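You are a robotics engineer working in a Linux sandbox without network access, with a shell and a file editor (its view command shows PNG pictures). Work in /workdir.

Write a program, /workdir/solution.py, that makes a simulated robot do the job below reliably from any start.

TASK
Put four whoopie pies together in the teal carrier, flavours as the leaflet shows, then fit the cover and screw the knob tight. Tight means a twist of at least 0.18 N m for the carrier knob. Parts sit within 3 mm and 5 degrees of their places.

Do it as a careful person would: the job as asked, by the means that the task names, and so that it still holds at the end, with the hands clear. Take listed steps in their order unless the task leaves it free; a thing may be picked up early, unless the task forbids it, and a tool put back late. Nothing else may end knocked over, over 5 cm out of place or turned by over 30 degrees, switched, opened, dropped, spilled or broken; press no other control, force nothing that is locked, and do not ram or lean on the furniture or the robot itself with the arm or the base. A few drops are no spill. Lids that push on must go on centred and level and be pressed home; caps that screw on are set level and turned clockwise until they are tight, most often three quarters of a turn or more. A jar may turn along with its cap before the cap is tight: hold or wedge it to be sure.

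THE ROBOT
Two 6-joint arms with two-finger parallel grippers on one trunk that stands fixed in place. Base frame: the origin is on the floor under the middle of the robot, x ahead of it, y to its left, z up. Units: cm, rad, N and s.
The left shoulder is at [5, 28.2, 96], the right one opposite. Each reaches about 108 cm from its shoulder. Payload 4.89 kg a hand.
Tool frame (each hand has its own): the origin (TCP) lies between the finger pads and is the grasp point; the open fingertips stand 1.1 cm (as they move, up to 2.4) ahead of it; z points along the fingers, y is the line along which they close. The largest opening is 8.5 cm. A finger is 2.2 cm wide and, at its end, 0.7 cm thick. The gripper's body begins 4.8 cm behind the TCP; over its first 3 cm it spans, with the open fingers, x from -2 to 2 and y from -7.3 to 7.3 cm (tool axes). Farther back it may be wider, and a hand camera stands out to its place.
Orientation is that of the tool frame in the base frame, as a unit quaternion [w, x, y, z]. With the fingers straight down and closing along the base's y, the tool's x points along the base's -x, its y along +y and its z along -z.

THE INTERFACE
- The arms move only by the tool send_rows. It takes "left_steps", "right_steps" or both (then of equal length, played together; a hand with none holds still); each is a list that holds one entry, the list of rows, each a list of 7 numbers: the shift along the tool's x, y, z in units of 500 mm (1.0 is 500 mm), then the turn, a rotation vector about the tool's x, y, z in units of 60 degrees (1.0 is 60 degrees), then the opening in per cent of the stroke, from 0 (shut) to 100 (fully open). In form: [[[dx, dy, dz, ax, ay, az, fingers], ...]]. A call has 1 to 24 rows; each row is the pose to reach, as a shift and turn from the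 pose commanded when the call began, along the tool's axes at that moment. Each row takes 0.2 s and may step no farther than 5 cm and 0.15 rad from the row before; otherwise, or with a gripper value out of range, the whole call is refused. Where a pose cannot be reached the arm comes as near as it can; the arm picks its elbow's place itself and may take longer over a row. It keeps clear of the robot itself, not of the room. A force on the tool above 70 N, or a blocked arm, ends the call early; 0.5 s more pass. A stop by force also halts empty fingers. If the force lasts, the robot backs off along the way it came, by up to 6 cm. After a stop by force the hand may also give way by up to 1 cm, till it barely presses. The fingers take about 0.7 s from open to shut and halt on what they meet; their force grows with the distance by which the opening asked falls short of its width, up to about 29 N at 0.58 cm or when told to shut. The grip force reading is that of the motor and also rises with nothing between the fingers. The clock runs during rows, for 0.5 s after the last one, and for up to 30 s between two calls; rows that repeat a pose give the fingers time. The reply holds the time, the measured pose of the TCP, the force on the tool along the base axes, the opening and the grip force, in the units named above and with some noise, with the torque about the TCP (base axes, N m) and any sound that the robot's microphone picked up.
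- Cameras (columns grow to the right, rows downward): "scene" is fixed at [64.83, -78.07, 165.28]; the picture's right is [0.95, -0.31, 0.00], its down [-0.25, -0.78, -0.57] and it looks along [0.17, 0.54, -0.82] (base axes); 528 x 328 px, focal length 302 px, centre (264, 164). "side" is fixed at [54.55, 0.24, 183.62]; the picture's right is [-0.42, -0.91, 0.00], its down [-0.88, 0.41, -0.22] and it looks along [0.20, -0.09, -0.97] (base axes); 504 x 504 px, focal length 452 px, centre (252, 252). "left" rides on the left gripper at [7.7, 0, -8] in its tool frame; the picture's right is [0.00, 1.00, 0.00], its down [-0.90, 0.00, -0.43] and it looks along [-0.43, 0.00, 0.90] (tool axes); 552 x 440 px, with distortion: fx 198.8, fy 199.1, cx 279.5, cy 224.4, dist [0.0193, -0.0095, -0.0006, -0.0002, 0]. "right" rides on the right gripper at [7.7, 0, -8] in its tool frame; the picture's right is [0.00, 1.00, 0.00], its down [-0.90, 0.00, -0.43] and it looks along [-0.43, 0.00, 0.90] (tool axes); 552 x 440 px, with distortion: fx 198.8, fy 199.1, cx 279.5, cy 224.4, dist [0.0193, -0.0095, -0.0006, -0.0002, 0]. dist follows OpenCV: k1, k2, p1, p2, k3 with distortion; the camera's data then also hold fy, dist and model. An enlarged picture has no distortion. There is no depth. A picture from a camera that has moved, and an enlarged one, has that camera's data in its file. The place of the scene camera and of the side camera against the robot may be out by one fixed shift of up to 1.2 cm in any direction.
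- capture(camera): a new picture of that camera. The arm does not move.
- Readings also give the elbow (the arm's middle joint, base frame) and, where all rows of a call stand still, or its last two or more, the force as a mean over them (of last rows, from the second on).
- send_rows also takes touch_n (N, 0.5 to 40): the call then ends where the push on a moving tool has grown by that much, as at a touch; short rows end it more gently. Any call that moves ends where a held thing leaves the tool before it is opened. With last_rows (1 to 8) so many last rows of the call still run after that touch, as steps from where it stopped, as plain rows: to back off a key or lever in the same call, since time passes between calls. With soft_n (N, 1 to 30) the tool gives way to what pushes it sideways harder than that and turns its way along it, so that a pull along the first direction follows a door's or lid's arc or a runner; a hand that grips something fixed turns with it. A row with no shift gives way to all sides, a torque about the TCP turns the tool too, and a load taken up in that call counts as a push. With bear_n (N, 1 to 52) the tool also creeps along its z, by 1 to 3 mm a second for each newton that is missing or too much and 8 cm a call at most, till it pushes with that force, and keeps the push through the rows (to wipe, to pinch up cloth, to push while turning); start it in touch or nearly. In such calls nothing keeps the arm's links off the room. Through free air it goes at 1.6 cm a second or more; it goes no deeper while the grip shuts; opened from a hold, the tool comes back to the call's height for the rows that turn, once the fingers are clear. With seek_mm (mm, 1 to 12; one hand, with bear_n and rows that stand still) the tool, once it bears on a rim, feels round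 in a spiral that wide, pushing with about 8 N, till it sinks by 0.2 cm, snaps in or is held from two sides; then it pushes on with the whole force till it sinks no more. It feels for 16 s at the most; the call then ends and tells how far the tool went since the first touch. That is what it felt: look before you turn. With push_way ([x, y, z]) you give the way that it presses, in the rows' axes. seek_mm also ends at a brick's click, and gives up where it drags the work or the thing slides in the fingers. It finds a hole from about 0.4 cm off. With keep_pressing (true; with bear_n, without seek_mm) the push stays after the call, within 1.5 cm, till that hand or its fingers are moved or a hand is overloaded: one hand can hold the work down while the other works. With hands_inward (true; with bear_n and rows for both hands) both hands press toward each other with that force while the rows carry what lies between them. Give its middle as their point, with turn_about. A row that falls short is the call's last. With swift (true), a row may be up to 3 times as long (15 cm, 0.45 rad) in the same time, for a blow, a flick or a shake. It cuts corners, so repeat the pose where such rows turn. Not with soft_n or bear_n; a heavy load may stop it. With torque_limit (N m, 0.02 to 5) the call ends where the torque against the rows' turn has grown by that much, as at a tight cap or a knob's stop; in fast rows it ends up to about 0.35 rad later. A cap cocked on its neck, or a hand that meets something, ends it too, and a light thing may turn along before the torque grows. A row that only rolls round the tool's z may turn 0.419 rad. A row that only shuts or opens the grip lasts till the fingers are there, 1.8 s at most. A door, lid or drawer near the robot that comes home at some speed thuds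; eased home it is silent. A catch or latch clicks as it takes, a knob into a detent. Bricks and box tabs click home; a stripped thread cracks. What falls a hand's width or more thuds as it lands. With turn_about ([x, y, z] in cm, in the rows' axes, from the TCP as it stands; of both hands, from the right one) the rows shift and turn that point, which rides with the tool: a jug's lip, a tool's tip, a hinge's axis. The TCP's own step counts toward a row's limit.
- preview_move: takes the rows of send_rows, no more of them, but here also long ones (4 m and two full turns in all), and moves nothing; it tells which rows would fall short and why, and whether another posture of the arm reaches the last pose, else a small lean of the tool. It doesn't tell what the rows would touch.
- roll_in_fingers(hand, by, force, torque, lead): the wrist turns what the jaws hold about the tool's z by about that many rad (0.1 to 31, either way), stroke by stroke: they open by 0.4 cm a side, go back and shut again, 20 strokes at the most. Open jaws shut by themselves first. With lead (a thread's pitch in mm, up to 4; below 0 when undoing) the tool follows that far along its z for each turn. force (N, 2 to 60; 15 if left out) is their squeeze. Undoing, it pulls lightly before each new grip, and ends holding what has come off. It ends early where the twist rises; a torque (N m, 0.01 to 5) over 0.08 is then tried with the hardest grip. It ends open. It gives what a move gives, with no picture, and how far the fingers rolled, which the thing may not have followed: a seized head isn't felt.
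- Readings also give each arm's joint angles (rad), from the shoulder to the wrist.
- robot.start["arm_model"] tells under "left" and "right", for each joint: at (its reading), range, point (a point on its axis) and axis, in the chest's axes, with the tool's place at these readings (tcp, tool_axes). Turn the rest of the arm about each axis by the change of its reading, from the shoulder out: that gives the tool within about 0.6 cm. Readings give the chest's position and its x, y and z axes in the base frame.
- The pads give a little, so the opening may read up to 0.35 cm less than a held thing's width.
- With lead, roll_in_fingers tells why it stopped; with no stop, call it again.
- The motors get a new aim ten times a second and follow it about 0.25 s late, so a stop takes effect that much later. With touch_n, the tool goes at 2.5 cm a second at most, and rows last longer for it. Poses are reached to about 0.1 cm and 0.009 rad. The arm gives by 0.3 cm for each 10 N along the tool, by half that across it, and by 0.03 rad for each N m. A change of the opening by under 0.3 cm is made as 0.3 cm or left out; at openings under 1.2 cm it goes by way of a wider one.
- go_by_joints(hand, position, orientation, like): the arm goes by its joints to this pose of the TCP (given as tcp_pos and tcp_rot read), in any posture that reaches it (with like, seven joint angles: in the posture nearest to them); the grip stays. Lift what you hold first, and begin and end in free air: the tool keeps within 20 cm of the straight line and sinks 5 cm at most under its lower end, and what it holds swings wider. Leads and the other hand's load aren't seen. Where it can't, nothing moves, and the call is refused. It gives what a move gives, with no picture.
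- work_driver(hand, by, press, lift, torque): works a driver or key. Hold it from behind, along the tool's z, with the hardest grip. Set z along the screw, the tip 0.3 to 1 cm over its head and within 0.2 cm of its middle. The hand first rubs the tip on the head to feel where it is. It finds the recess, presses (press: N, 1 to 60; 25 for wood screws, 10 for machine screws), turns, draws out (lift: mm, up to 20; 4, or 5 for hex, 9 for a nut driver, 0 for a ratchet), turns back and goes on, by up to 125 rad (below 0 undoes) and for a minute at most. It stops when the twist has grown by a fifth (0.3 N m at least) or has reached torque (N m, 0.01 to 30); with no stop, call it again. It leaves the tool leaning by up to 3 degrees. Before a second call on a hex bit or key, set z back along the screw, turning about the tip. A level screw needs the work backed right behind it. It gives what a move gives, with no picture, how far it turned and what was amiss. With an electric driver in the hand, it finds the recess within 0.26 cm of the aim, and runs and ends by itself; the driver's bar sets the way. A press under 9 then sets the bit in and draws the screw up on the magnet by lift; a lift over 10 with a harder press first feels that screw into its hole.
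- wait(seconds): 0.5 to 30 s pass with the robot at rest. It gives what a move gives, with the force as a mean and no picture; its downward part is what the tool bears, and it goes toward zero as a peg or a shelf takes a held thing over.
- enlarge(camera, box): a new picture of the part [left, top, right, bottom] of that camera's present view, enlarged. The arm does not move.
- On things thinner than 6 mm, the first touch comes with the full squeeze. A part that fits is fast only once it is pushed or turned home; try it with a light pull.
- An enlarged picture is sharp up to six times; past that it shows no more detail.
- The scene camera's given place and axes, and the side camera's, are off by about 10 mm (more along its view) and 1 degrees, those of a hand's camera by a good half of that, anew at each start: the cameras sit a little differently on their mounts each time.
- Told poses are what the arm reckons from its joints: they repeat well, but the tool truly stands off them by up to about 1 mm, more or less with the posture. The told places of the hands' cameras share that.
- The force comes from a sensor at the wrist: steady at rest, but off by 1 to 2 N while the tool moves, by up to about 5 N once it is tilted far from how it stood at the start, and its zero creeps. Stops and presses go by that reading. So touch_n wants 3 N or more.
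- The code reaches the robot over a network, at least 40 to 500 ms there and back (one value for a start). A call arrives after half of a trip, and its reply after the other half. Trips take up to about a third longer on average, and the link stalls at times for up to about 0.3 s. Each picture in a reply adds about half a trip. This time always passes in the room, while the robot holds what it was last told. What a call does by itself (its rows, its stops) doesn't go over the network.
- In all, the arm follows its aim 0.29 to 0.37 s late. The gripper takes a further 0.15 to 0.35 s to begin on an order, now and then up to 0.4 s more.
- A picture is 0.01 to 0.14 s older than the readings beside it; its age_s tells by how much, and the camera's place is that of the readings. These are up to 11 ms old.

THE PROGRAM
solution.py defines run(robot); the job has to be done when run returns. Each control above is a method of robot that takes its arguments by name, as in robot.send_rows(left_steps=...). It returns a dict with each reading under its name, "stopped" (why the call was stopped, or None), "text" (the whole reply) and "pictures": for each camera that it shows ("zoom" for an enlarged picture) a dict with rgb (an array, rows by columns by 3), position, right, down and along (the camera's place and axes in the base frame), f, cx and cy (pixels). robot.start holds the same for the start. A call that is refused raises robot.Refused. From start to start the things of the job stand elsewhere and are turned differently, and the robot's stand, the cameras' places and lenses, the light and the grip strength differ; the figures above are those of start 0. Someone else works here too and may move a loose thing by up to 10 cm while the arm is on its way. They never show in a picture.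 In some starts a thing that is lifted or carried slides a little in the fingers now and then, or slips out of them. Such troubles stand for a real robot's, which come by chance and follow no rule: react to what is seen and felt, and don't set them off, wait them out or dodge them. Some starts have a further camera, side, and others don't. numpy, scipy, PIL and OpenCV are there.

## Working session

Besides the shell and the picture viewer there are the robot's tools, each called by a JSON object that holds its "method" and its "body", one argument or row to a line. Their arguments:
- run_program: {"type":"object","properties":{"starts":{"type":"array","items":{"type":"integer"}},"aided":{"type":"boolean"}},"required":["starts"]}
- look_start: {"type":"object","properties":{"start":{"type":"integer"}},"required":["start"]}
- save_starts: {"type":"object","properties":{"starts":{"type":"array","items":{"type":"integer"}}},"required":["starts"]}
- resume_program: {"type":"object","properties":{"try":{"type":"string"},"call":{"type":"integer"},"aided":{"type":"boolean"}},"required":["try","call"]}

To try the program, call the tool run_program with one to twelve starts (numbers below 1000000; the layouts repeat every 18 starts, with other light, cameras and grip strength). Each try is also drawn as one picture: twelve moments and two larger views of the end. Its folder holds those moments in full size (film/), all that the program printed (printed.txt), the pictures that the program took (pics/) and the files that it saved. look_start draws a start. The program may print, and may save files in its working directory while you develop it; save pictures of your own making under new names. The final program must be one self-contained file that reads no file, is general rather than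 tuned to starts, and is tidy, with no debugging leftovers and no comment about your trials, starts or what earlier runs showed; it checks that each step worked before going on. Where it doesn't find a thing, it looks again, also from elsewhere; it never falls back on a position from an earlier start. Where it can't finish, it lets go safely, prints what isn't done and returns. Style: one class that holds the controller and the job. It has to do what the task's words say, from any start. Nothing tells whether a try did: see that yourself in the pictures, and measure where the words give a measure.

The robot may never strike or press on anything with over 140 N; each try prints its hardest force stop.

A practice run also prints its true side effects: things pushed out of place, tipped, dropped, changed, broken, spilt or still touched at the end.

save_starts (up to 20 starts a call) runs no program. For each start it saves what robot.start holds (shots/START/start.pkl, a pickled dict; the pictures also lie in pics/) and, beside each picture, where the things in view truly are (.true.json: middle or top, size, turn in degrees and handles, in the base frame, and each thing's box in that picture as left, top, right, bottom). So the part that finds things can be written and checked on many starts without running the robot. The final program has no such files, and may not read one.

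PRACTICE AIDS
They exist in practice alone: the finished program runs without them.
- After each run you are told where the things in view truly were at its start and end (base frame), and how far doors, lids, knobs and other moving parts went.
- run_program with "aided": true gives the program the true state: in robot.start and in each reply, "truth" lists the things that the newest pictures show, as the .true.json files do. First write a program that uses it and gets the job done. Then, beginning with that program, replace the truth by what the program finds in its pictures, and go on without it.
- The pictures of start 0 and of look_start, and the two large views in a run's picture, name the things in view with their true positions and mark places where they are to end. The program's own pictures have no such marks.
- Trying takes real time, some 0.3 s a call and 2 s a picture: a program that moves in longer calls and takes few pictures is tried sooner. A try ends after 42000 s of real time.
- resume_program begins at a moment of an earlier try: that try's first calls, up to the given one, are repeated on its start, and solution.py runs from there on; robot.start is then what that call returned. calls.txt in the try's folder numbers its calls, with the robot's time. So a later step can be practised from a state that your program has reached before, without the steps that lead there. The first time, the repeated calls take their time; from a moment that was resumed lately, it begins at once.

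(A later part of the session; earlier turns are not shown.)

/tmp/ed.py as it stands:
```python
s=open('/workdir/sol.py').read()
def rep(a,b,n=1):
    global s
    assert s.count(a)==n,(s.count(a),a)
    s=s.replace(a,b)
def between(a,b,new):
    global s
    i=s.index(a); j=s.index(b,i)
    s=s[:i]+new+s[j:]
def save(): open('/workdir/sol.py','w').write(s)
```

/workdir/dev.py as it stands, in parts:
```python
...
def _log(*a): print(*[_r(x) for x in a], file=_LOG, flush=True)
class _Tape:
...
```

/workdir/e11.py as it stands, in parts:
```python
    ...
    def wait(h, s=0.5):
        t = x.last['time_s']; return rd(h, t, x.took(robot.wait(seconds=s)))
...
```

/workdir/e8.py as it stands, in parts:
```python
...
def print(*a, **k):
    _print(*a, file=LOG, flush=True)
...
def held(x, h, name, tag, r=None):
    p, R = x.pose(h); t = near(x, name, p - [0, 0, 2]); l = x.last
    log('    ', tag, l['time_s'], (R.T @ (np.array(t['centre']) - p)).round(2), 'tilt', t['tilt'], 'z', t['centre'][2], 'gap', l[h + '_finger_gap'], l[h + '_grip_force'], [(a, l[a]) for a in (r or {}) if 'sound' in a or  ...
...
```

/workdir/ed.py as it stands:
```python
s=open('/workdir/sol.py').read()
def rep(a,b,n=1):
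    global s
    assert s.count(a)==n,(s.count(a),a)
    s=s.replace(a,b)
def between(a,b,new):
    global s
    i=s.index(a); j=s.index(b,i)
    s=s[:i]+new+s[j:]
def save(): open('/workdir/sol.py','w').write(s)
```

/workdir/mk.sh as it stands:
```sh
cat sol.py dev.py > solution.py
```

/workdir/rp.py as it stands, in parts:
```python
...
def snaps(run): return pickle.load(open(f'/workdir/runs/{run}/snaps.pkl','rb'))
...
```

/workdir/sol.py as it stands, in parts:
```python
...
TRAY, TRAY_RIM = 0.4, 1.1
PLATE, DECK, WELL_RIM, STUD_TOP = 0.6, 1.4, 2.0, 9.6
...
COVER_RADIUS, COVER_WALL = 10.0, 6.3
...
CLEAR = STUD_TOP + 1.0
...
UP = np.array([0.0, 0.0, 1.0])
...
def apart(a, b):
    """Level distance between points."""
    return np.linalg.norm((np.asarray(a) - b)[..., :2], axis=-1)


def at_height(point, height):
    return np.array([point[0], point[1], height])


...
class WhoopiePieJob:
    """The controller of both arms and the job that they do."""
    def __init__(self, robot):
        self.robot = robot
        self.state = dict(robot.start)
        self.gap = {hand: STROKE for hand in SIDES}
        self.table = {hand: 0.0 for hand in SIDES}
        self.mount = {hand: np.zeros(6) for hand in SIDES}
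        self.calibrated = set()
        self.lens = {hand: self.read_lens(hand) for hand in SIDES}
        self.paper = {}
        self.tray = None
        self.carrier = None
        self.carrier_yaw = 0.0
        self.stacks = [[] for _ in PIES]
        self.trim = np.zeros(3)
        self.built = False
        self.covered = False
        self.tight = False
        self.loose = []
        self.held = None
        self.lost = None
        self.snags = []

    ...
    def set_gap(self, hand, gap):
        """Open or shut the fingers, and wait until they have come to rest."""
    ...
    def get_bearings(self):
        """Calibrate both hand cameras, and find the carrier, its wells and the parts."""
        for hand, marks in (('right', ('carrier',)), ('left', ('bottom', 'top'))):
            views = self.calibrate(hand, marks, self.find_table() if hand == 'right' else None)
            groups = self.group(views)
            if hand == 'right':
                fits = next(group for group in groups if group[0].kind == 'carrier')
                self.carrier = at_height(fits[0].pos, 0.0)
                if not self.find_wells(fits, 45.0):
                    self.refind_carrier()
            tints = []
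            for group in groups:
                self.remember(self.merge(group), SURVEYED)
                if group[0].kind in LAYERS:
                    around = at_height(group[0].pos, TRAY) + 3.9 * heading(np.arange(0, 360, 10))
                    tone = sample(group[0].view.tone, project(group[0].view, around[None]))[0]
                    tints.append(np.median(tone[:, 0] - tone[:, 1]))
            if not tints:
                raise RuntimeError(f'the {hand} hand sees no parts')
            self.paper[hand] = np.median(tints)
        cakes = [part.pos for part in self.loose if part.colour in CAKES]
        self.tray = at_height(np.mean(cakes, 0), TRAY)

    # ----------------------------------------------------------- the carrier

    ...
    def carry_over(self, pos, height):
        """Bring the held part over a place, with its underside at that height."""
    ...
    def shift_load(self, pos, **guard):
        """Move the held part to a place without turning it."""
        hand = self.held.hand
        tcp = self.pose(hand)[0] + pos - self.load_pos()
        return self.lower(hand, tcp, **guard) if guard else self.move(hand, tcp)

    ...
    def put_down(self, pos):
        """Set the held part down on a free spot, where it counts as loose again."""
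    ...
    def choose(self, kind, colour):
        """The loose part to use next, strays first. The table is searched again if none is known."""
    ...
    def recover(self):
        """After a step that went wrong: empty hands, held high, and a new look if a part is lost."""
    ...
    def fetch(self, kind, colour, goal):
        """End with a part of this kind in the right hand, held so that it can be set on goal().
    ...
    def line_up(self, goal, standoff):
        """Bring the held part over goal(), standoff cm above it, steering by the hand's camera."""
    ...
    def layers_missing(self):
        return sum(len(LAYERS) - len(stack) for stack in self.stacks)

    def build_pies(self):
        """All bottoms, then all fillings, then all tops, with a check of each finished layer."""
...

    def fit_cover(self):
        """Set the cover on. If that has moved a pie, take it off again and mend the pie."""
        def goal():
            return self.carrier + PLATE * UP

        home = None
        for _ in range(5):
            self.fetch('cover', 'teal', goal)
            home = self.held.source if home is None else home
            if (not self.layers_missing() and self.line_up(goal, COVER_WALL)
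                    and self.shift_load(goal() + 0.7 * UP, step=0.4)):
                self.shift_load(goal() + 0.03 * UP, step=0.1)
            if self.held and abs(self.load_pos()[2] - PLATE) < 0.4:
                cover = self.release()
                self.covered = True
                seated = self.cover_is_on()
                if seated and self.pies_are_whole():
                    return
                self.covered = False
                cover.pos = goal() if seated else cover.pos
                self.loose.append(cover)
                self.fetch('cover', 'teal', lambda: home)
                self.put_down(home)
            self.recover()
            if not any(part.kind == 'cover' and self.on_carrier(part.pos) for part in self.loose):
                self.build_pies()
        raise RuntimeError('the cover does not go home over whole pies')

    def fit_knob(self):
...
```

View /workdir/runs/038_start116/film.png

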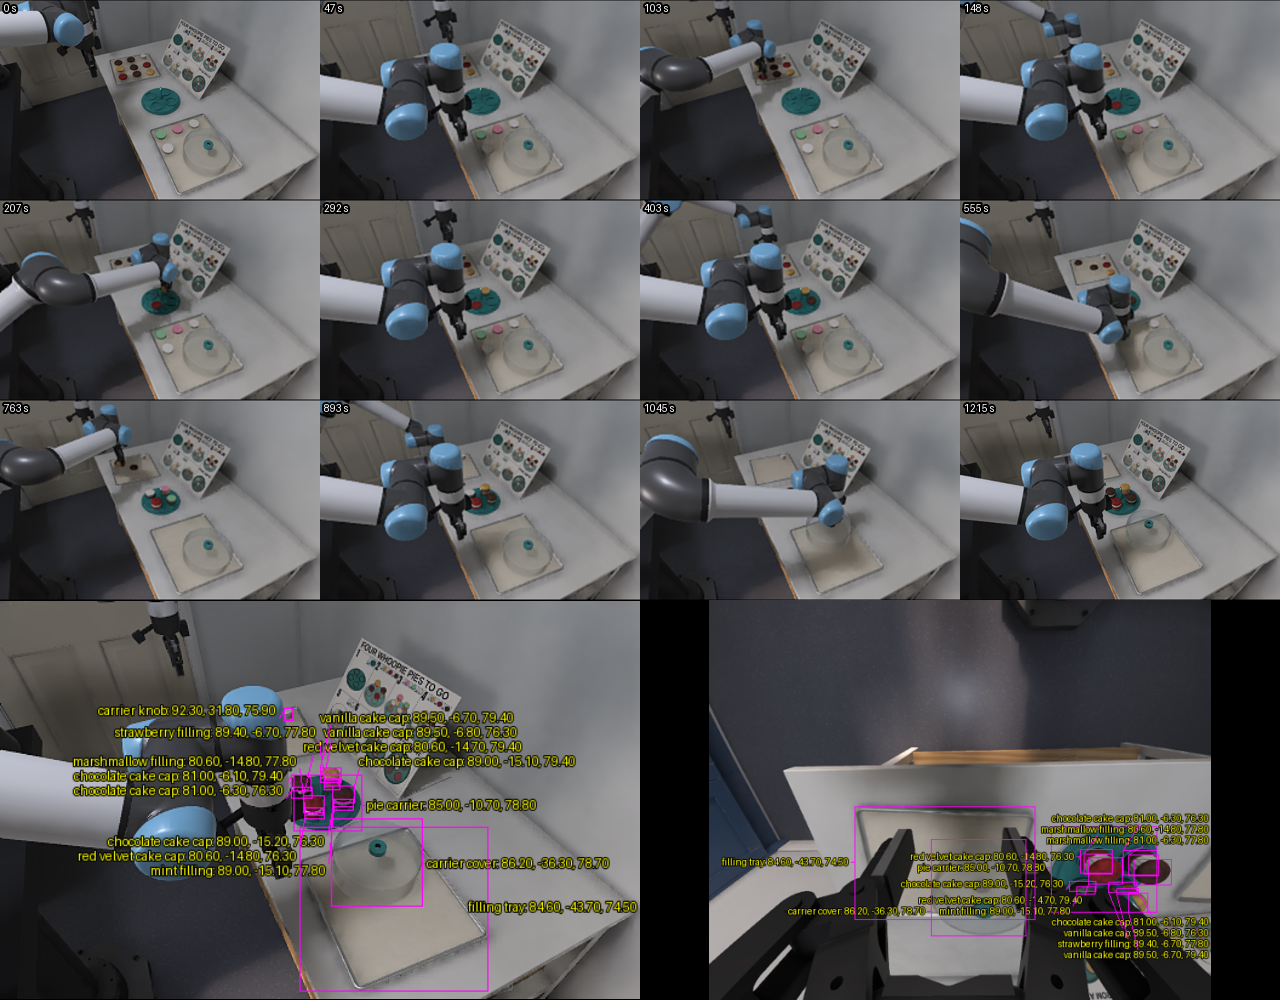

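```bash
cd /workdir; cat > e.py <<'E'
exec(open('/workdir/ed.py').read())
rep('''        self.tray = None
''','''        self.tray = None
        self.cover_place = None
''')
rep('''        self.tray = at_height(np.mean(cakes, 0), TRAY)
''','''        self.tray = at_height(np.mean(cakes, 0), TRAY)
        self.cover_place = self.choose('cover', 'teal').pos
''')
between("    def fit_cover(self):","                    and self.shift_load(goal() + 0.7",'''    def fit_cover(self):
        """Set the cover on. If that has moved a pie, take it off again and mend the pie.

        A cover that has left its place may lie tilted. It is set back there first, to be gripped level.
        """
        def goal():
            return self.carrier + PLATE * UP

        for _ in range(8):
            self.fetch('cover', 'teal', goal)
            level = apart(self.held.source, self.cover_place) < 1.0
            self.held.source = self.cover_place
            if (level and not self.layers_missing() and self.line_up(goal, COVER_WALL)
''')
rep('''                self.fetch('cover', 'teal', lambda: home)
                self.put_down(home)
''','''                self.fetch('cover', 'teal', lambda: self.cover_place)
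                self.held.source = self.cover_place
''')
save()
E
python3 e.py; sed -n '/def fit_cover/,/def fit_knob/p' sol.py; cat exp_knob.py; grep -n "^ *55[0-9]\|^ *56[0-3]" runs/038_start116/calls.txt | cut -c1-120
```

```text
    def fit_cover(self):
        """Set the cover on. If that has moved a pie, take it off again and mend the pie.

        A cover that has left its place may lie tilted. It is set back there first, to be gripped level.
        """
        def goal():
            return self.carrier + PLATE * UP

        for _ in range(8):
            self.fetch('cover', 'teal', goal)
            level = apart(self.held.source, self.cover_place) < 1.0
            self.held.source = self.cover_place
            if (level and not self.layers_missing() and self.line_up(goal, COVER_WALL)
                    and self.shift_load(goal() + 0.7 * UP, step=0.4)):
                self.shift_load(goal() + 0.03 * UP, step=0.1)
            if self.held and abs(self.load_pos()[2] - PLATE) < 0.4:
                cover = self.release()
                self.covered = True
                seated = self.cover_is_on()
                if seated and self.pies_are_whole():
                    return
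                self.covered = False
                cover.pos = goal() if seated else cover.pos
                self.loose.append(cover)
                self.fetch('cover', 'teal', lambda: self.cover_place)
                self.held.source = self.cover_place
            self.recover()
            if not any(part.kind == 'cover' and self.on_carrier(part.pos) for part in self.loose):
                self.build_pies()
        raise RuntimeError('the cover does not go home over whole pies')

    def fit_knob(self):

import base64 as _b64
_SNAP = 'gASVmRgAAAAAAAB9lCiMBXN0YXRllH2UKIwHc3RvcHBlZJROjAZ0aW1lX3OUR0CN4MzMzMzNjAxsZWZ0X3RjcF9wb3OUXZQoR0BPAUeuFHrhR0BEAAAAAAAAR0BX/MzMzMzNZYwMbGVmdF90Y3Bfcm90lF2UKEcAAAAAAAAAAEe/YGJN0vGp/Ec/8AAAAAAAAEcAAAAAAAAAAGWMDWxlZnRfZnRfZm9yY2WUXZQoRz/5mZmZmZmaR7/TMzMzMzMzR7+5mZmZmZmaZYwLbGVmdF90b3JxdWWUXZQoRz+pmZmZmZmaRz/NcKPXCj1xRz+UeuFHrhR7ZYwPbGVmdF9maW5nZXJfZ2FwlEdABnrhR64Ue4wPbGVmdF9ncmlwX2ZvcmNllEc/uZmZmZmZmowRbGVmdF9qb2ludCBhbmdsZXOUXZQoR7/KXjU/fO2RRz/MKPXCj1wpRwAAAAAAAAAARz/87ZFocrAhR0AAOVgQYk3TRz/5ItDlYEGJR7/Jul41P3zuZYwKbGVmdF9lbGJvd5RdlChHQC5mZmZmZmZHQEWa4UeuFHtHQGEvCj1wo9dljA1yaWdodF90Y3BfcG9zlF2UKEdAU864UeuFH0fALPCj1wo9cUdAV4MzMzMzM2WMDXJpZ2h0X3RjcF9yb3SUXZQoRz9QYk3S8an8RwAAAAAAAAAARz/wAAAAAAAARz9QYk3S8an8ZYwOcmlnaHRfZnRfZm9yY2WUXZQoRz/wAAAAAAAARwAAAAAAAAAARz/xmZmZmZmaZYwMcmlnaHRfdG9ycXVllF2UKEe/lHrhR64Ue0c/weuFHrhR7Ee/lHrhR64Ue2WMEHJpZ2h0X2Zpbmdlcl9nYXCUR0AVzMzMzMzNjBByaWdodF9ncmlwX2ZvcmNllEc/uZmZmZmZmowScmlnaHRfam9pbnQgYW5nbGVzlF2UKEc/x++dsi0OVkc/5+dsi0OVgUcAAAAAAAAAAEc/8N0vGp++d0c//NkWhysCDEc/+RqfvnbItEc/x++dsi0OVmWMC3JpZ2h0X2VsYm93lF2UKEdAQRhR64UeuEfAQfMzMzMzM0dAX8zMzMzMzWWMDmNoZXN0IHBvc2l0aW9ulF2UKEc/hHrhR64Ue0c/hHrhR64Ue0dAWACj1wo9cWWMCmNoZXN0IGF4ZXOUXZQoXZQoRz/wAAAAAAAARz8aNuLrHEMtRwAAAAAAAAAAZV2UKEe/Gjbi6xxDLUc/8AAAAAAAAEcAAAAAAAAAAGVdlChHAAAAAAAAAABHAAAAAAAAAABHP/AAAAAAAABlZYwJYXJtX21vZGVslH2UKIwEbGVmdJR9lCiMAmF0lF2UKEc/p/I8yN4qw0c/uGTs6aLGaUcAAAAAAAAAAEc/+8+LWI42j0c//VMGorFwUEc/+R/Tb349HUc/qNedCmdiD2WMBXJhbmdllF2UKF2UKEfAB7yJ9AooeEdAB7yJ9AooeGVdlChHv/qHaews5GVHP/9GvOhTOxBlXZQoRwAAAAAAAAAARwAAAAAAAAAAZV2UKEc/od+5OJtSAEdABuYSg5BC2WVdlChHv/JuQ6p5u65HQBMPGp++dsllXZQoR8AHvIn0Cih4R0AHvIn0Cih4ZV2UKEfACG9EkSmIkEdACG9EkSmIkGVljAVwb2ludJRdlChdlChHQBgAAAAAAABHQEUAAAAAAABHAAAAAAAAAABlXZQoR0AVcKPXCj1xR0A8OFHrhR64RwAAAAAAAAAAZV2UKEdAFXCj1wo9cUdAPDhR64UeuEcAAAAAAAAAAGVdlChHQCQFHrhR64VHQESOFHrhR65HQEUnrhR64UhlXZQoR0BH6PXCj1wpR0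BDq4UeuFHsR0BAEKPXCj1xZV2UKEdAR51wo9cKPUdAOqj1wo9cKUdAQBCj1wo9cWVdlChHQEya4UeuFHtHQDouFHrhR65HQDYhR64UeuFlZYwEYXhpc5RdlChdlChHAAAAAAAAAABHAAAAAAAAAABHv/AAAAAAAABlXZQoRz+n6Q/5ckdFRz/v9v0h/y5JRwAAAAAAAAAAZV2UKEcAAAAAAAAAAEcAAAAAAAAAAEcAAAAAAAAAAGVdlChHP6fpD/lyR0VHP+/2/SH/LklHAAAAAAAAAABlXZQoR7+n6Q/5ckdFR7/v9v0h/y5JRwAAAAAAAAAAZV2UKEc/7/b9If8uSUe/p+kP+XJHRUe/Q6kqMFUyYWVdlChHP0OpKjBVMmFHP0OpKjBVMmFHP/AAAAAAAABlZYwGc2xpZGVzlF2UKImJiYmJiYlljAN0Y3CUXZQoR0BMmZmZmZmaR0A6LhR64UeuR0AfrhR64UeuZYwJdG9vbF9heGVzlF2UKF2UKEe/8AAAAAAAAEe/XX2/SH/Lkkc/Q6kqMFUyYWVdlChHv119v0h/y5JHP/AAAAAAAABHv0OpKjBVMmFlXZQoR79DqSowVTJhR79DqSowVTJhR7/wAAAAAAAAZWV1jAVyaWdodJR9lChoLF2UKEc/w9a2WpqASUc/v2lEZzgdfkcAAAAAAAAAAEc/++cjJMg2ZUc//d/YraufVkc/+SH/Lkjop0c/w9DQZ4wAVGVoLl2UKF2UKEfAB7yJ9AooeEdAB7yJ9AooeGVdlChHv/qHaews5GVHP/9GvOhTOxBlXZQoRwAAAAAAAAAARwAAAAAAAAAAZV2UKEc/od+5OJtSAEdABuYSg5BC2WVdlChHv/JuQ6p5u65HQBMPGp++dsllXZQoR8AHvIn0Cih4R0AHvIn0Cih4ZV2UKEfACG9EkSmIkEdACG9EkSmIkGVlaDddlChdlChHQBgAAAAAAABHwEUAAAAAAABHAAAAAAAAAABlXZQoR0AO9cKPXCj2R8A8XrhR64UfRwAAAAAAAAAAZV2UKEdADvXCj1wo9kfAPF64UeuFH0cAAAAAAAAAAGVdlChHQCYPXCj1wo9HwERBR64UeuFHQEUXCj1wo9dlXZQoR0BICj1wo9cKR8BBXCj1wo9cR0A+wo9cKPXDZV2UKEdARw9cKPXCj0fANiuFHrhR7EdAPsKPXCj1w2VdlChHQEwBR64UeuFHwDShR64UeuFHQDTCj1wo9cNlZWhAXZQoXZQoRwAAAAAAAAAARwAAAAAAAAAARz/wAAAAAAAAZV2UKEe/w8AaNuLrHEc/752yLQ5WBEcAAAAAAAAAAGVdlChHAAAAAAAAAABHAAAAAAAAAABHAAAAAAAAAABlXZQoR7/DwBo24uscRz/vnbItDlYERwAAAAAAAAAAZV2UKEc/w8AaNuLrHEe/752yLQ5WBEcAAAAAAAAAAGVdlChHv++dsi0OVgRHv8PAGjbi6xxHv0OpKjBVMmFlXZQoRz9DqSowVTJhRz8aNuLrHEMtR7/wAAAAAAAAZWVoSV2UKImJiYmJiYllaEtdlChHQEwBR64UeuFHwDShR64UeuFHQBo9cKPXCj1laE1dlChdlChHv/AAAAAAAABHvxo24uscQy1Hv0OpKjBVMmFlXZQoR78aNuLrHEMtRz/wAAAAAAAARz8aNuLrHEMtZV2UKEc/Q6kqMFUyYUc/Gjbi6xxDLUe/8AAAAAAAAGVldXWMD2xlZnRfbWVhbiBmb3JjZZRdlChHP/KPXCj1wo9Hv9cKPXCj1wpHv7HrhR64UexljBByaWdodF9tZWFuIGZvcmNllF2UKEc/8rhR64UeuEc/zCj1wo9cKUc/9MzMzMzMzWWMLmxlZnQgam9pbnRzIGFsbG93IGEgdHVybiBhYm91dCB0aGUgdG9vbCdzIHogb2aUXZQoR0AGWBBiTdLyR8AJItDlYEGJZYwvcmlnaHQgam9pbnRzIGFsbG93IGEgdHVybiBhYm91dCB0aGUgdG9vbCdzIHogb2aUXZQoR0AGWBBiTdLyR8AJItDlYEGJZYwcc3RvcHBlZCBpbiByb3cgMyAobGVmdCBoYW5kKZSMSHRoZSBoZWxkIHRoaW5nIGxlZnQgdGhlIHRvb2w7IHRoZSBjb21tYW5kZWQgcG9zZSBpcyBub3cgdGhlIG1lYXN1cmVkIG9uZZSMHXN0b3BwZWQgaW4gcm93IDMgKHJpZ2h0IGhhbmQplIxIdGhlIGhlbGQgdGhpbmcgbGVmdCB0aGUgdG9vbDsgdGhlIGNvbW1hbmRlZCBwb3NlIGlzIG5vdyB0aGUgbWVhc3VyZWQgb25llIwcc3RvcHBlZCBpbiByb3cgNCAobGVmdCBoYW5kKZSMSHRoZS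BoZWxkIHRoaW5nIGxlZnQgdGhlIHRvb2w7IHRoZSBjb21tYW5kZWQgcG9zZSBpcyBub3cgdGhlIG1lYXN1cmVkIG9uZZR1jANnYXCUfZQojARsZWZ0lEdABmZmZmZmZowFcmlnaHSUR0AVmZmZmZmadYwFdGFibGWUfZQoaIOMFm51bXB5Ll9jb3JlLm11bHRpYXJyYXmUjAZzY2FsYXKUk5SMBW51bXB5lIwFZHR5cGWUk5SMAmY4lImIh5RSlChLA4wBPJROTk5K/////0r/////SwB0lGJDCIB5hjtgfVJAlIaUUpRohGiJaI9DCNaGsUXvhlJAlIaUUpR1jAVtb3VudJR9lChog2iHjAxfcmVjb25zdHJ1Y3SUk5RoiowHbmRhcnJheZSTlEsAhZRDAWKUh5RSlChLAUsGhZRojIwCZjiUiYiHlFKUKEsDaJBOTk5K/////0r/////SwB0lGKJQzBbefpp4evTPzuMcfJliMM/cHD6686O1L8VwdfvHs1Bv1o/Ao4tTnC/uuzaimUagr+UdJRiaIRom2idSwCFlGifh5RSlChLAUsGhZRopYlDMEnbcKpJYZC/RQQXc+pGnL8RlGC8Uk/WvzIz65jAjG2/teLL0YefhD/UJP9c1lJpv5R0lGJ1jApjYWxpYnJhdGVklI+UKGiEaIOQjARsZW5zlH2UKGiDjAV0eXBlc5SMD1NpbXBsZU5hbWVzcGFjZZSTlClSlH2UKIwDcG9zlGibaJ1LAIWUaJ+HlFKUKEsBSwOFlGiliUMY97obj5T1HkBv8b2jXXG4Pyhcj8L1KCDAlHSUYowEYXhlc5Rom2idSwCFlGifh5RSlChLAUsDSwOGlGiliUNIlNpBoeE2Wr/9ABK6XeXsvzyUPlczgNu/tmvBe/3/7z/+8FrknaxYv9mzrsuVVEK/LUMc6+I2Gr851sVtNIDbv0w3iUFg5ew/lHSUYowBZpRHQGjZmZmZmZqMBmNlbnRyZZRom2idSwCFlGifh5RSlChLAUsChZRopYlDEAAAAAAAeHFAzczMzMwMbECUdJRijARzaXpllGibaJ1LAIWUaJ+HlFKUKEsBSwKFlGiMjAJpOJSJiIeUUpQoSwNokE5OTkr/////Sv////9LAHSUYolDECgCAAAAAAAAuAEAAAAAAACUdJRidWJohGi1KVKUfZQoaLhom2idSwCFlGifh5RSlChLAUsDhZRopYlDGKhH4XoUrh5AABiuR+F6hL8ghetRuB4gwJR0lGJov2ibaJ1LAIWUaJ+HlFKUKEsBSwNLA4aUaKWJQ0iU9gZfmExVv+F6FK5H4ey/HhZqTfOO278AAAAAAADwPy1DHOviNlq/YTJVMCqpMz+Sy39Iv31Nvx4Wak3zjtu/4XoUrkfh7D+UdJRiaMZHQGjZmZmZmZpox2ibaJ1LAIWUaJ+HlFKUKEsBSwKFlGiliUMQAAAAAAB4cUDNzMzMzAxsQJR0lGJozmibaJ1LAIWUaJ+HlFKUKEsBSwKFlGjViUMQKAIAAAAAAAC4AQAAAAAAAJR0lGJ1YnWMBXBhcGVylH2UKGiEaIlojIwCZjSUiYiHlFKUKEsDaJBOTk5K/////0r/////SwB0lGJDBLI8sD2UhpRSlGiDaIlo90MELEIQPpSGlFKUdYwHY2FycmllcpRom2idSwCFlGifh5RSlChLAUsDhZRopYlDGLPZoFzMTVNAi5Jb6OnkLMAAAAAAAAAAAJR0lGKMC2NhcnJpZXJfeWF3lGiJaI9DCGskMWG2EQVAlIaUUpSMBnN0YWNrc5RdlChdlChotSlSlH2UKIwEa2luZJSMBmJvdHRvbZSMBmNvbG91cpSMCnJlZCB2ZWx2ZXSUjAVsZXZlbJRoiWiPQwhmZmZmZmb2P5SGlFKUjAZvZmZzZXSUaJtonUsAhZRon4eUUpQoSwFLA4WUaKWJQxgAIOHrml6XvwD0jtMsPpM/AAAAAAAAAACUdJRidWJotSlSlH2UKGoPAQAAjAdmaWxsaW5nlGoRAQAAjAV3aGl0ZZRqEwEAAGiJaI9DCJqZmZmZmQlAlIaUUpRqFwEAAGibaJ1LAIWUaJ+HlFKUKEsBSwOFlGiliUMYAKAZL1m5lD8AutUE65OkPwAAAAAAAAAAlHSUYnViaLUpUpR9lChqDwEAAIwDdG9wlGoRAQAAahIBAABqEwEAAGiJaI9DCAAAAAAAABJAlIaUUpRqFwEAAGibaJ1LAIWUaJ+HlFKUKEsBSwOFlGiliUMYAABszM+iTT8ATFxZb9CVvwAAAAAAAAAAlHSUYnViZV2UKGi1KVKUfZQoag8BAABqEAEAAGoRAQAAjAd2YW5pbGxhlGoTAQAAaIloj0MIZmZmZmZm9j+UhpRSlGoXAQAAaJ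tonUsAhZRon4eUUpQoSwFLA4WUaKWJQxgApLICV6+2PwCdUEzkEqo/AAAAAAAAAACUdJRidWJotSlSlH2UKGoPAQAAaiABAABqEQEAAIwKc3RyYXdiZXJyeZRqEwEAAGiJaI9DCJqZmZmZmQlAlIaUUpRqFwEAAGibaJ1LAIWUaJ+HlFKUKEsBSwOFlGiliUMYANo31RWJxD+Ao5VH6GqtPwAAAAAAAAAAlHSUYnViaLUpUpR9lChqDwEAAGotAQAAahEBAABqOgEAAGoTAQAAaIloj0MIAAAAAAAAEkCUhpRSlGoXAQAAaJtonUsAhZRon4eUUpQoSwFLA4WUaKWJQxgAjLr9G+DCPwCRKYrk+qO/AAAAAAAAAACUdJRidWJlXZQoaLUpUpR9lChqDwEAAGoQAQAAahEBAACMCWNob2NvbGF0ZZRqEwEAAGiJaI9DCGZmZmZmZvY/lIaUUpRqFwEAAGibaJ1LAIWUaJ+HlFKUKEsBSwOFlGiliUMYAEihICEfo78AtElP7o+vvwAAAAAAAAAAlHSUYnViaLUpUpR9lChqDwEAAGogAQAAahEBAACMBG1pbnSUahMBAABoiWiPQwiamZmZmZkJQJSGlFKUahcBAABom2idSwCFlGifh5RSlChLAUsDhZRopYlDGAAedck/TMC/AFEcpza2s78AAAAAAAAAAJR0lGJ1Ymi1KVKUfZQoag8BAABqLQEAAGoRAQAAal4BAABqEwEAAGiJaI9DCAAAAAAAABJAlIaUUpRqFwEAAGibaJ1LAIWUaJ+HlFKUKEsBSwOFlGiliUMYAOC7w3VSj78AfOjKRC2mvwAAAAAAAAAAlHSUYnViZV2UKGi1KVKUfZQoag8BAABqEAEAAGoRAQAAal4BAABqEwEAAGiJaI9DCGZmZmZmZvY/lIaUUpRqFwEAAGibaJ1LAIWUaJ+HlFKUKEsBSwOFlGiliUMYAIjVHpsKs78A8GkYFRCmvwAAAAAAAAAAlHSUYnViaLUpUpR9lChqDwEAAGogAQAAahEBAABqIQEAAGoTAQAAaIloj0MImpmZmZmZCUCUhpRSlGoXAQAAaJtonUsAhZRon4eUUpQoSwFLA4WUaKWJQxgA8POcrzeUPwCoBHTLUoA/AAAAAAAAAACUdJRidWJotSlSlH2UKGoPAQAAai0BAABqEQEAAGpeAQAAahMBAABoiWiPQwgAAAAAAAASQJSGlFKUahcBAABom2idSwCFlGifh5RSlChLAUsDhZRopYlDGABA1Kuf5JW/gHD4xyh0sD8AAAAAAAAAAJR0lGJ1YmVljAR0cmltlGibaJ1LAIWUaJ+HlFKUKEsBSwOFlGiliUMYQ+FtCitOkL+k1aZdgtmDv7KobRcbEm6/lHSUYowFYnVpbHSUiIwHY292ZXJlZJSIjAV0aWdodJSJjAVsb29zZZRdlIwEaGVsZJROjARsb3N0lE6MBXNuYWdzlF2UKChoiWiPQwh7cBv19YhVQJSGlFKUaIloj0MIyTL/uq6wPECUhpRSlEc/uZmZmZmZmmiJaI9DCDQzMzMzMwtAlIaUUpR0lChoiWiPQwh7cBv19YhVQJSGlFKUaIloj0MIL5llIRUXN0CUhpRSlEc/uZmZmZmZmmiJaI9DCDQzMzMzMwtAlIaUUpR0lGWMCnJlbGF5X3Nwb3SUaJtonUsAhZRon4eUUpQoSwFLA4WUaKWJQxhT0eq/7pRQQKyIU28a1ihAmpmZmZmZ2T+UdJRidS4='
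_MAXPICS = 900
def _knob(robot):
    for cam in ('scene', 'side', 'left', 'right'):
        try: L = robot.capture(camera=cam).get('truth') or []
        except Exception: continue
        for t in L:
            if t['name'] == 'carrier knob': return _log('KNOB', t['centre'], 'tilt', t['tilt'], 'yaw', t['yaw'])
    _log('KNOB not in view')
_rk = WhoopiePieJob.right_knob
def _rk2(s, part):
    _rk(s, part); _knob(s.robot.r)
WhoopiePieJob.right_knob = _rk2
def run(robot):
    tape = _Tape(robot); job = WhoopiePieJob.__new__(WhoopiePieJob)
    vars(job).update(_pk.loads(_b64.b64decode(_SNAP))); job.robot = tape; job.state.update(robot.start); job.lost = None
    rng = np.random.default_rng(SEED); goal = lambda: job.carrier + KNOB_LOOSE * UP
    try:
        for k, place in enumerate(PLACES):
            job.fetch('knob', 'white', goal)
            rot = facing(rng.uniform(-40, 40), rng.uniform(-15, 25))
            if place is None: job.line_up(goal, 0.8)
            else: job.rise('right', 16.0); job.move('right', np.array(place) + 4 * UP, rot)
            job.held = None; job.set_gap('right', 6.0); job.state.update(tape.wait(seconds=3.0))
            _log('DROP', k, place); _knob(robot); job.recover()
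        job.fit_knob(); print('done')
    except BaseException: _log(_tb.format_exc()); print('CRASH', _tb.format_exc()[-300:])
    _log('END t', job.state['time_s'], 'calls', tape.n, 'pics', tape.pics)
    _pk.dump(_SNAPS, open('snaps.pkl', 'wb')); _pk.dump(tape.tape, open('tape.pkl', 'wb'))
550:550 956.9 s send_rows
551:551 958.2 s send_rows
552:552 958.3 s enlarge
553:553 959.8 s send_rows
554:554 963.1 s send_rows
555:555 965.5 s send_rows
556:556 966.6 s wait
557:557 968.1 s send_rows
558:558 970.0 s send_rows
559:559 972.0 s send_rows
560:560 972.1 s enlarge
561:561 973.2 s wait
562:562 974.3 s wait
563:563 975.4 s wait
```

```bash
cd /workdir; cat > mk_cover.py <<'E'
import pickle,base64,sys,numpy as np
import sol
from rp import snaps
sn=dict(snaps('038_start116')[122][0]); sn['cover_place']=np.array([87.6,-48.92,.4])
b=base64.b64encode(pickle.dumps(sn)).decode()
open('exp_cover.py','w').write(f'''
import base64 as _b64
_SNAP = {b!r}
PLACES = {sys.argv[1]}
_MAXPICS = 900
'''+'''
def _cover(robot, tag):
    for cam in ('scene', 'side', 'right'):
        try: L = robot.capture(camera=cam).get('truth') or []
        except Exception: continue
        for t in L:
            if t['name'] == 'carrier cover': return _log('COVER', tag, t['centre'], 'tilt', t['tilt'])
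    _log('COVER not in view')
class _Lined(Exception): pass
def run(robot):
    tape = _Tape(robot); job = WhoopiePieJob.__new__(WhoopiePieJob)
    vars(job).update(_pk.loads(_b64.b64decode(_SNAP))); job.robot = tape; job.state.update(robot.start)
    job.lost = Record(kind='cover', colour='teal'); places = list(PLACES); line_up = job.line_up
    _cover(robot, 'first')
    def hook(goal, standoff):
        if job.held.kind != 'cover': return line_up(goal, standoff)
        _cover(robot, 'held')
        if not places: return line_up(goal, standoff)
        place = places.pop(0); job.carry_over(np.array([*place, 0.4]), CLEAR)
        job.held, job.lost = None, job.held; job.set_gap('right', 6.0); job.state.update(tape.wait(seconds=3.0))
        _cover(robot, 'dropped %s' % (place,)); raise _Lined()
    WhoopiePieJob.line_up = lambda s, g, o: hook(g, o)
    try:
        job.recover()
        while True:
            try: job.fit_cover(); break
            except _Lined: job.recover(); job.build_pies()
        job.fit_knob(); print('done')
    except BaseException: _log(_tb.format_exc()); print('CRASH', _tb.format_exc()[-300:])
    _log('END t', job.state['time_s'], 'calls', tape.n, 'pics', tape.pics)
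    _pk.dump(_SNAPS, open('snaps.pkl', 'wb')); _pk.dump(tape.tape, open('tape.pkl', 'wb'))
''')
E
python3 mk_cover.py "[(86.5,-42.0),(86.2,-33.0),(86.0,-30.0),(85.8,-28.5),(85.7,-26.0)]"; cat sol.py dev.py exp_cover.py > solution.py; python3 -c "import ast;ast.parse(open('solution.py').read())"
```

```text
(no output)
```

{"method": "resume_program", "body": {
  "try": "038_start116",
  "call": 563,
  "aided": true
}}

```text
start 116: the program ran to its end; ended at 2045 s after 550 calls; force stops 0; side effects: none; picture: runs/039_start116/film.png
truly, at the start (base frame, cm): pie carrier middle [85.1, -10.6, 78.8], turned -93.0 degrees; chocolate cake cap middle [81.6, 15.9, 75.3], turned 173.0 degrees; marshmallow filling middle [91.9, -32.7, 75.0], turned -94.0 degrees; chocolate cake cap middle [82.7, 24.4, 75.3], turned -97.0 degrees; red velvet cake cap middle [73.0, 16.9, 75.3], turned -147.0 degrees; marshmallow filling middle [74.6, -39.6, 75.0], turned -94.0 degrees; red velvet cake cap middle [91.2, 23.3, 75.3], turned -27.0 degrees; chocolate cake cap middle [83.7, 32.9, 75.3], turned -107.0 degrees; mint filling middle [75.1, -31.6, 75.0], turned -94.0 degrees; chocolate cake cap middle [75.2, 34.0, 75.3], turned 43.0 degrees; vanilla cake cap middle [74.1, 25.5, 75.3], turned -67.0 degrees; strawberry filling middle [83.4, -32.1, 75.0], turned -94.0 degrees; vanilla cake cap middle [90.1, 14.8, 75.3], turned 113.0 degrees; carrier cover middle [87.7, -48.8, 78.3], turned -94.0 degrees; carrier knob middle [92.3, 31.8, 75.9], turned -97.0 degrees; cake tray middle [82.7, 24.4, 74.5], turned -97.0 degrees
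truly, at the end (base frame, cm): pie carrier middle [85.0, -10.6, 78.8], turned -93.0 degrees; chocolate cake cap middle [89.1, -14.9, 76.3], turned 176.0 degrees; marshmallow filling middle [81.0, -6.2, 77.8], turned -135.0 degrees; chocolate cake cap middle [89.0, -15.0, 79.4], turned -130.0 degrees; red velvet cake cap middle [80.5, -14.5, 76.3], turned -149.0 degrees; marshmallow filling middle [80.6, -14.5, 77.8], turned -91.0 degrees; red velvet cake cap middle [80.5, -14.6, 79.4], turned -19.0 degrees; chocolate cake cap middle [81.0, -6.2, 76.3], turned -105.0 degrees; mint filling middle [89.1, -14.9, 77.8], turned -92.0 degrees; chocolate cake cap middle [81.0, -6.1, 79.4], turned 15.0 degrees; vanilla cake cap middle [89.5, -6.7, 76.3], turned -71.0 degrees; strawberry filling middle [89.4, -6.7, 77.8], turned -63.0 degrees; vanilla cake cap middle [89.5, -6.6, 79.4], turned 109.0 degrees; carrier cover middle [85.0, -10.7, 78.5], turned 140.0 degrees; carrier knob middle [85.0, -10.6, 83.9], turned -110.0 degrees; leaflet middle [111.7, 2.6, 87.3], turned -85.0 degrees
done
```

```bash
cd /workdir; grep -n "COVER\|^ *survey [0-9]\|twist ->\|CRASH\|END\|cover_is_on\|pies_are_whole\|add_layer" runs/039_start116/log.txt | cut -c1-130; cp sol.py sol_v11.py
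```

```text
1:COVER first [86.50, -35.90, 78.70] tilt 2
3: survey 0 cover teal t 975.40
32:COVER held [87.40, -49.00, 80.80] tilt 0
34:COVER dropped (86.5, -42.0) [88.30, -44.70, 78.30] tilt 0
36: survey 0 cover teal t 1061.70
72:COVER held [87.70, -49.10, 80.80] tilt 0
73:COVER dropped (86.2, -33.0) [84.70, -35.30, 78.70] tilt 2
75: survey 0 cover teal t 1153.00
111:COVER held [87.40, -49.30, 80.80] tilt 0
113:COVER dropped (86.0, -30.0) [84.80, -31.40, 78.80] tilt 3
115: survey 0 cover teal t 1244.30
159:COVER held [87.20, -48.90, 80.80] tilt 0
160:COVER dropped (85.8, -28.5) [85.80, -32.30, 78.80] tilt 3
162: survey 0 cover teal t 1358.40
209:  survey 0 cover teal t 1460.30
223:COVER held [87.30, -49.20, 80.80] tilt 0
224:COVER dropped (85.7, -26.0) [85.20, -27.70, 79.00] tilt 2
226: survey 0 cover teal t 1515.40
247:add_layer 0 t 1548.50
263:add_layer 2 t 1593.10
316:COVER held [86.90, -49.10, 80.80] tilt 0
327: cover_is_on -> = True
329: pies_are_whole -> = True
362:  twist -> = 0.28
366:END t 2044.90 calls 538 pics 121
```

```bash
cd /workdir; sed -n '168,224p' runs/039_start116/log.txt | grep -v "measure_layer\|set_gap\|sight_carrier\|inspect" | cut -c1-170
```

```text
 survey -> = None <knob white [92.39, 31.93, 0.4] t=1>
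   <cover teal [86.05, -32.74, 0.4] t=1> {'right': np.float32(0.17184547), 'left': np.float32(0.13082525)} [85.01, -10.8, 0.0]
fit_cover t 1386.00
 pick right <cover teal [86.05, -32.74, 0.4] t=1> cover 0 t 1386.00
  sight_part -> right <cover teal [85.93, -32.61, 0.4] t=2> cover 13.00 = view62
  sight_part -> right <cover teal [86.09, -32.6, 0.4] t=2> cover 5.00 = view63
      ! call 259 t 1398.50 stopped in row 12 (right hand): the force on the tool changed by as much as was asked; the  [86.11, -32.56, 83.49] gap 5.40 0.30 F [-0.20, -1.4
      ~ move right [86.09, -32.6, 9.3] None False calls 1 off [0.02, 0.04, 0.14] yaw0 lean0 lower
 pick -> = False
 recover t 1398.50
 pick right <cover teal [86.09, -32.6, 0.4] t=2> cover 0 t 1400.00
  sight_part -> right <cover teal [85.86, -32.78, 0.4] t=2> cover 13.00 = view64
  sight_part -> right <cover teal [85.9, -32.81, 0.4] t=2> cover 5.00 = view65
 pick -> = True [0.01, -0.0, 9.22] 3.64 34.10 yaw-55 lean0
 recover t 1418.80
  put_down [87.6, -48.92, 0.4] t 1418.80
   release -> = <cover teal [87.61, -48.99, 0.43] t=2>
 pick right <cover teal [87.61, -48.99, 0.43] t=2> cover 0 t 1436.30
  sight_part -> right <cover teal [87.46, -49.19, 0.4] t=2> cover 13.00 = view67
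  sight_part -> right <cover teal [87.45, -49.2, 0.4] t=2> cover 5.00 = view68
   squeezes -> right = False
  sight_load -> view69 = False
      ~ move right [87.41, -49.21, 11.81] None False calls 6 off [0.02, 0.03, 0.01] yaw0 lean-0 rise
 pick -> = False
 recover t 1459.00
  survey 0 cover teal t 1460.30
  survey -> = None <knob white [92.39, 31.93, 0.4] t=1>
   <cover teal [87.27, -49.25, 0.4] t=1> {'right': np.float32(0.17184547), 'left': np.float32(0.13082525)} [85.01, -10.8, 0.0]
 pick right <cover teal [87.27, -49.25, 0.4] t=1> cover 0 t 1482.30
  sight_part -> right <cover teal [87.23, -49.16, 0.4] t=2> cover 13.00 = view77
  sight_part -> right <cover teal [87.24, -49.2, 0.4] t=2> cover 5.00 = view78
 pick -> = True [-0.03, -0.0, 8.91] 3.75 43.00 yaw-60 lean-0
COVER held [87.30, -49.20, 80.80] tilt 0
COVER dropped (85.7, -26.0) [85.20, -27.70, 79.00] tilt 2
```

```bash
cd /workdir; sh mk.sh; awk 'length>110' sol.py | wc -l; wc -l solution.py
```

```text
0
1587 solution.py
```

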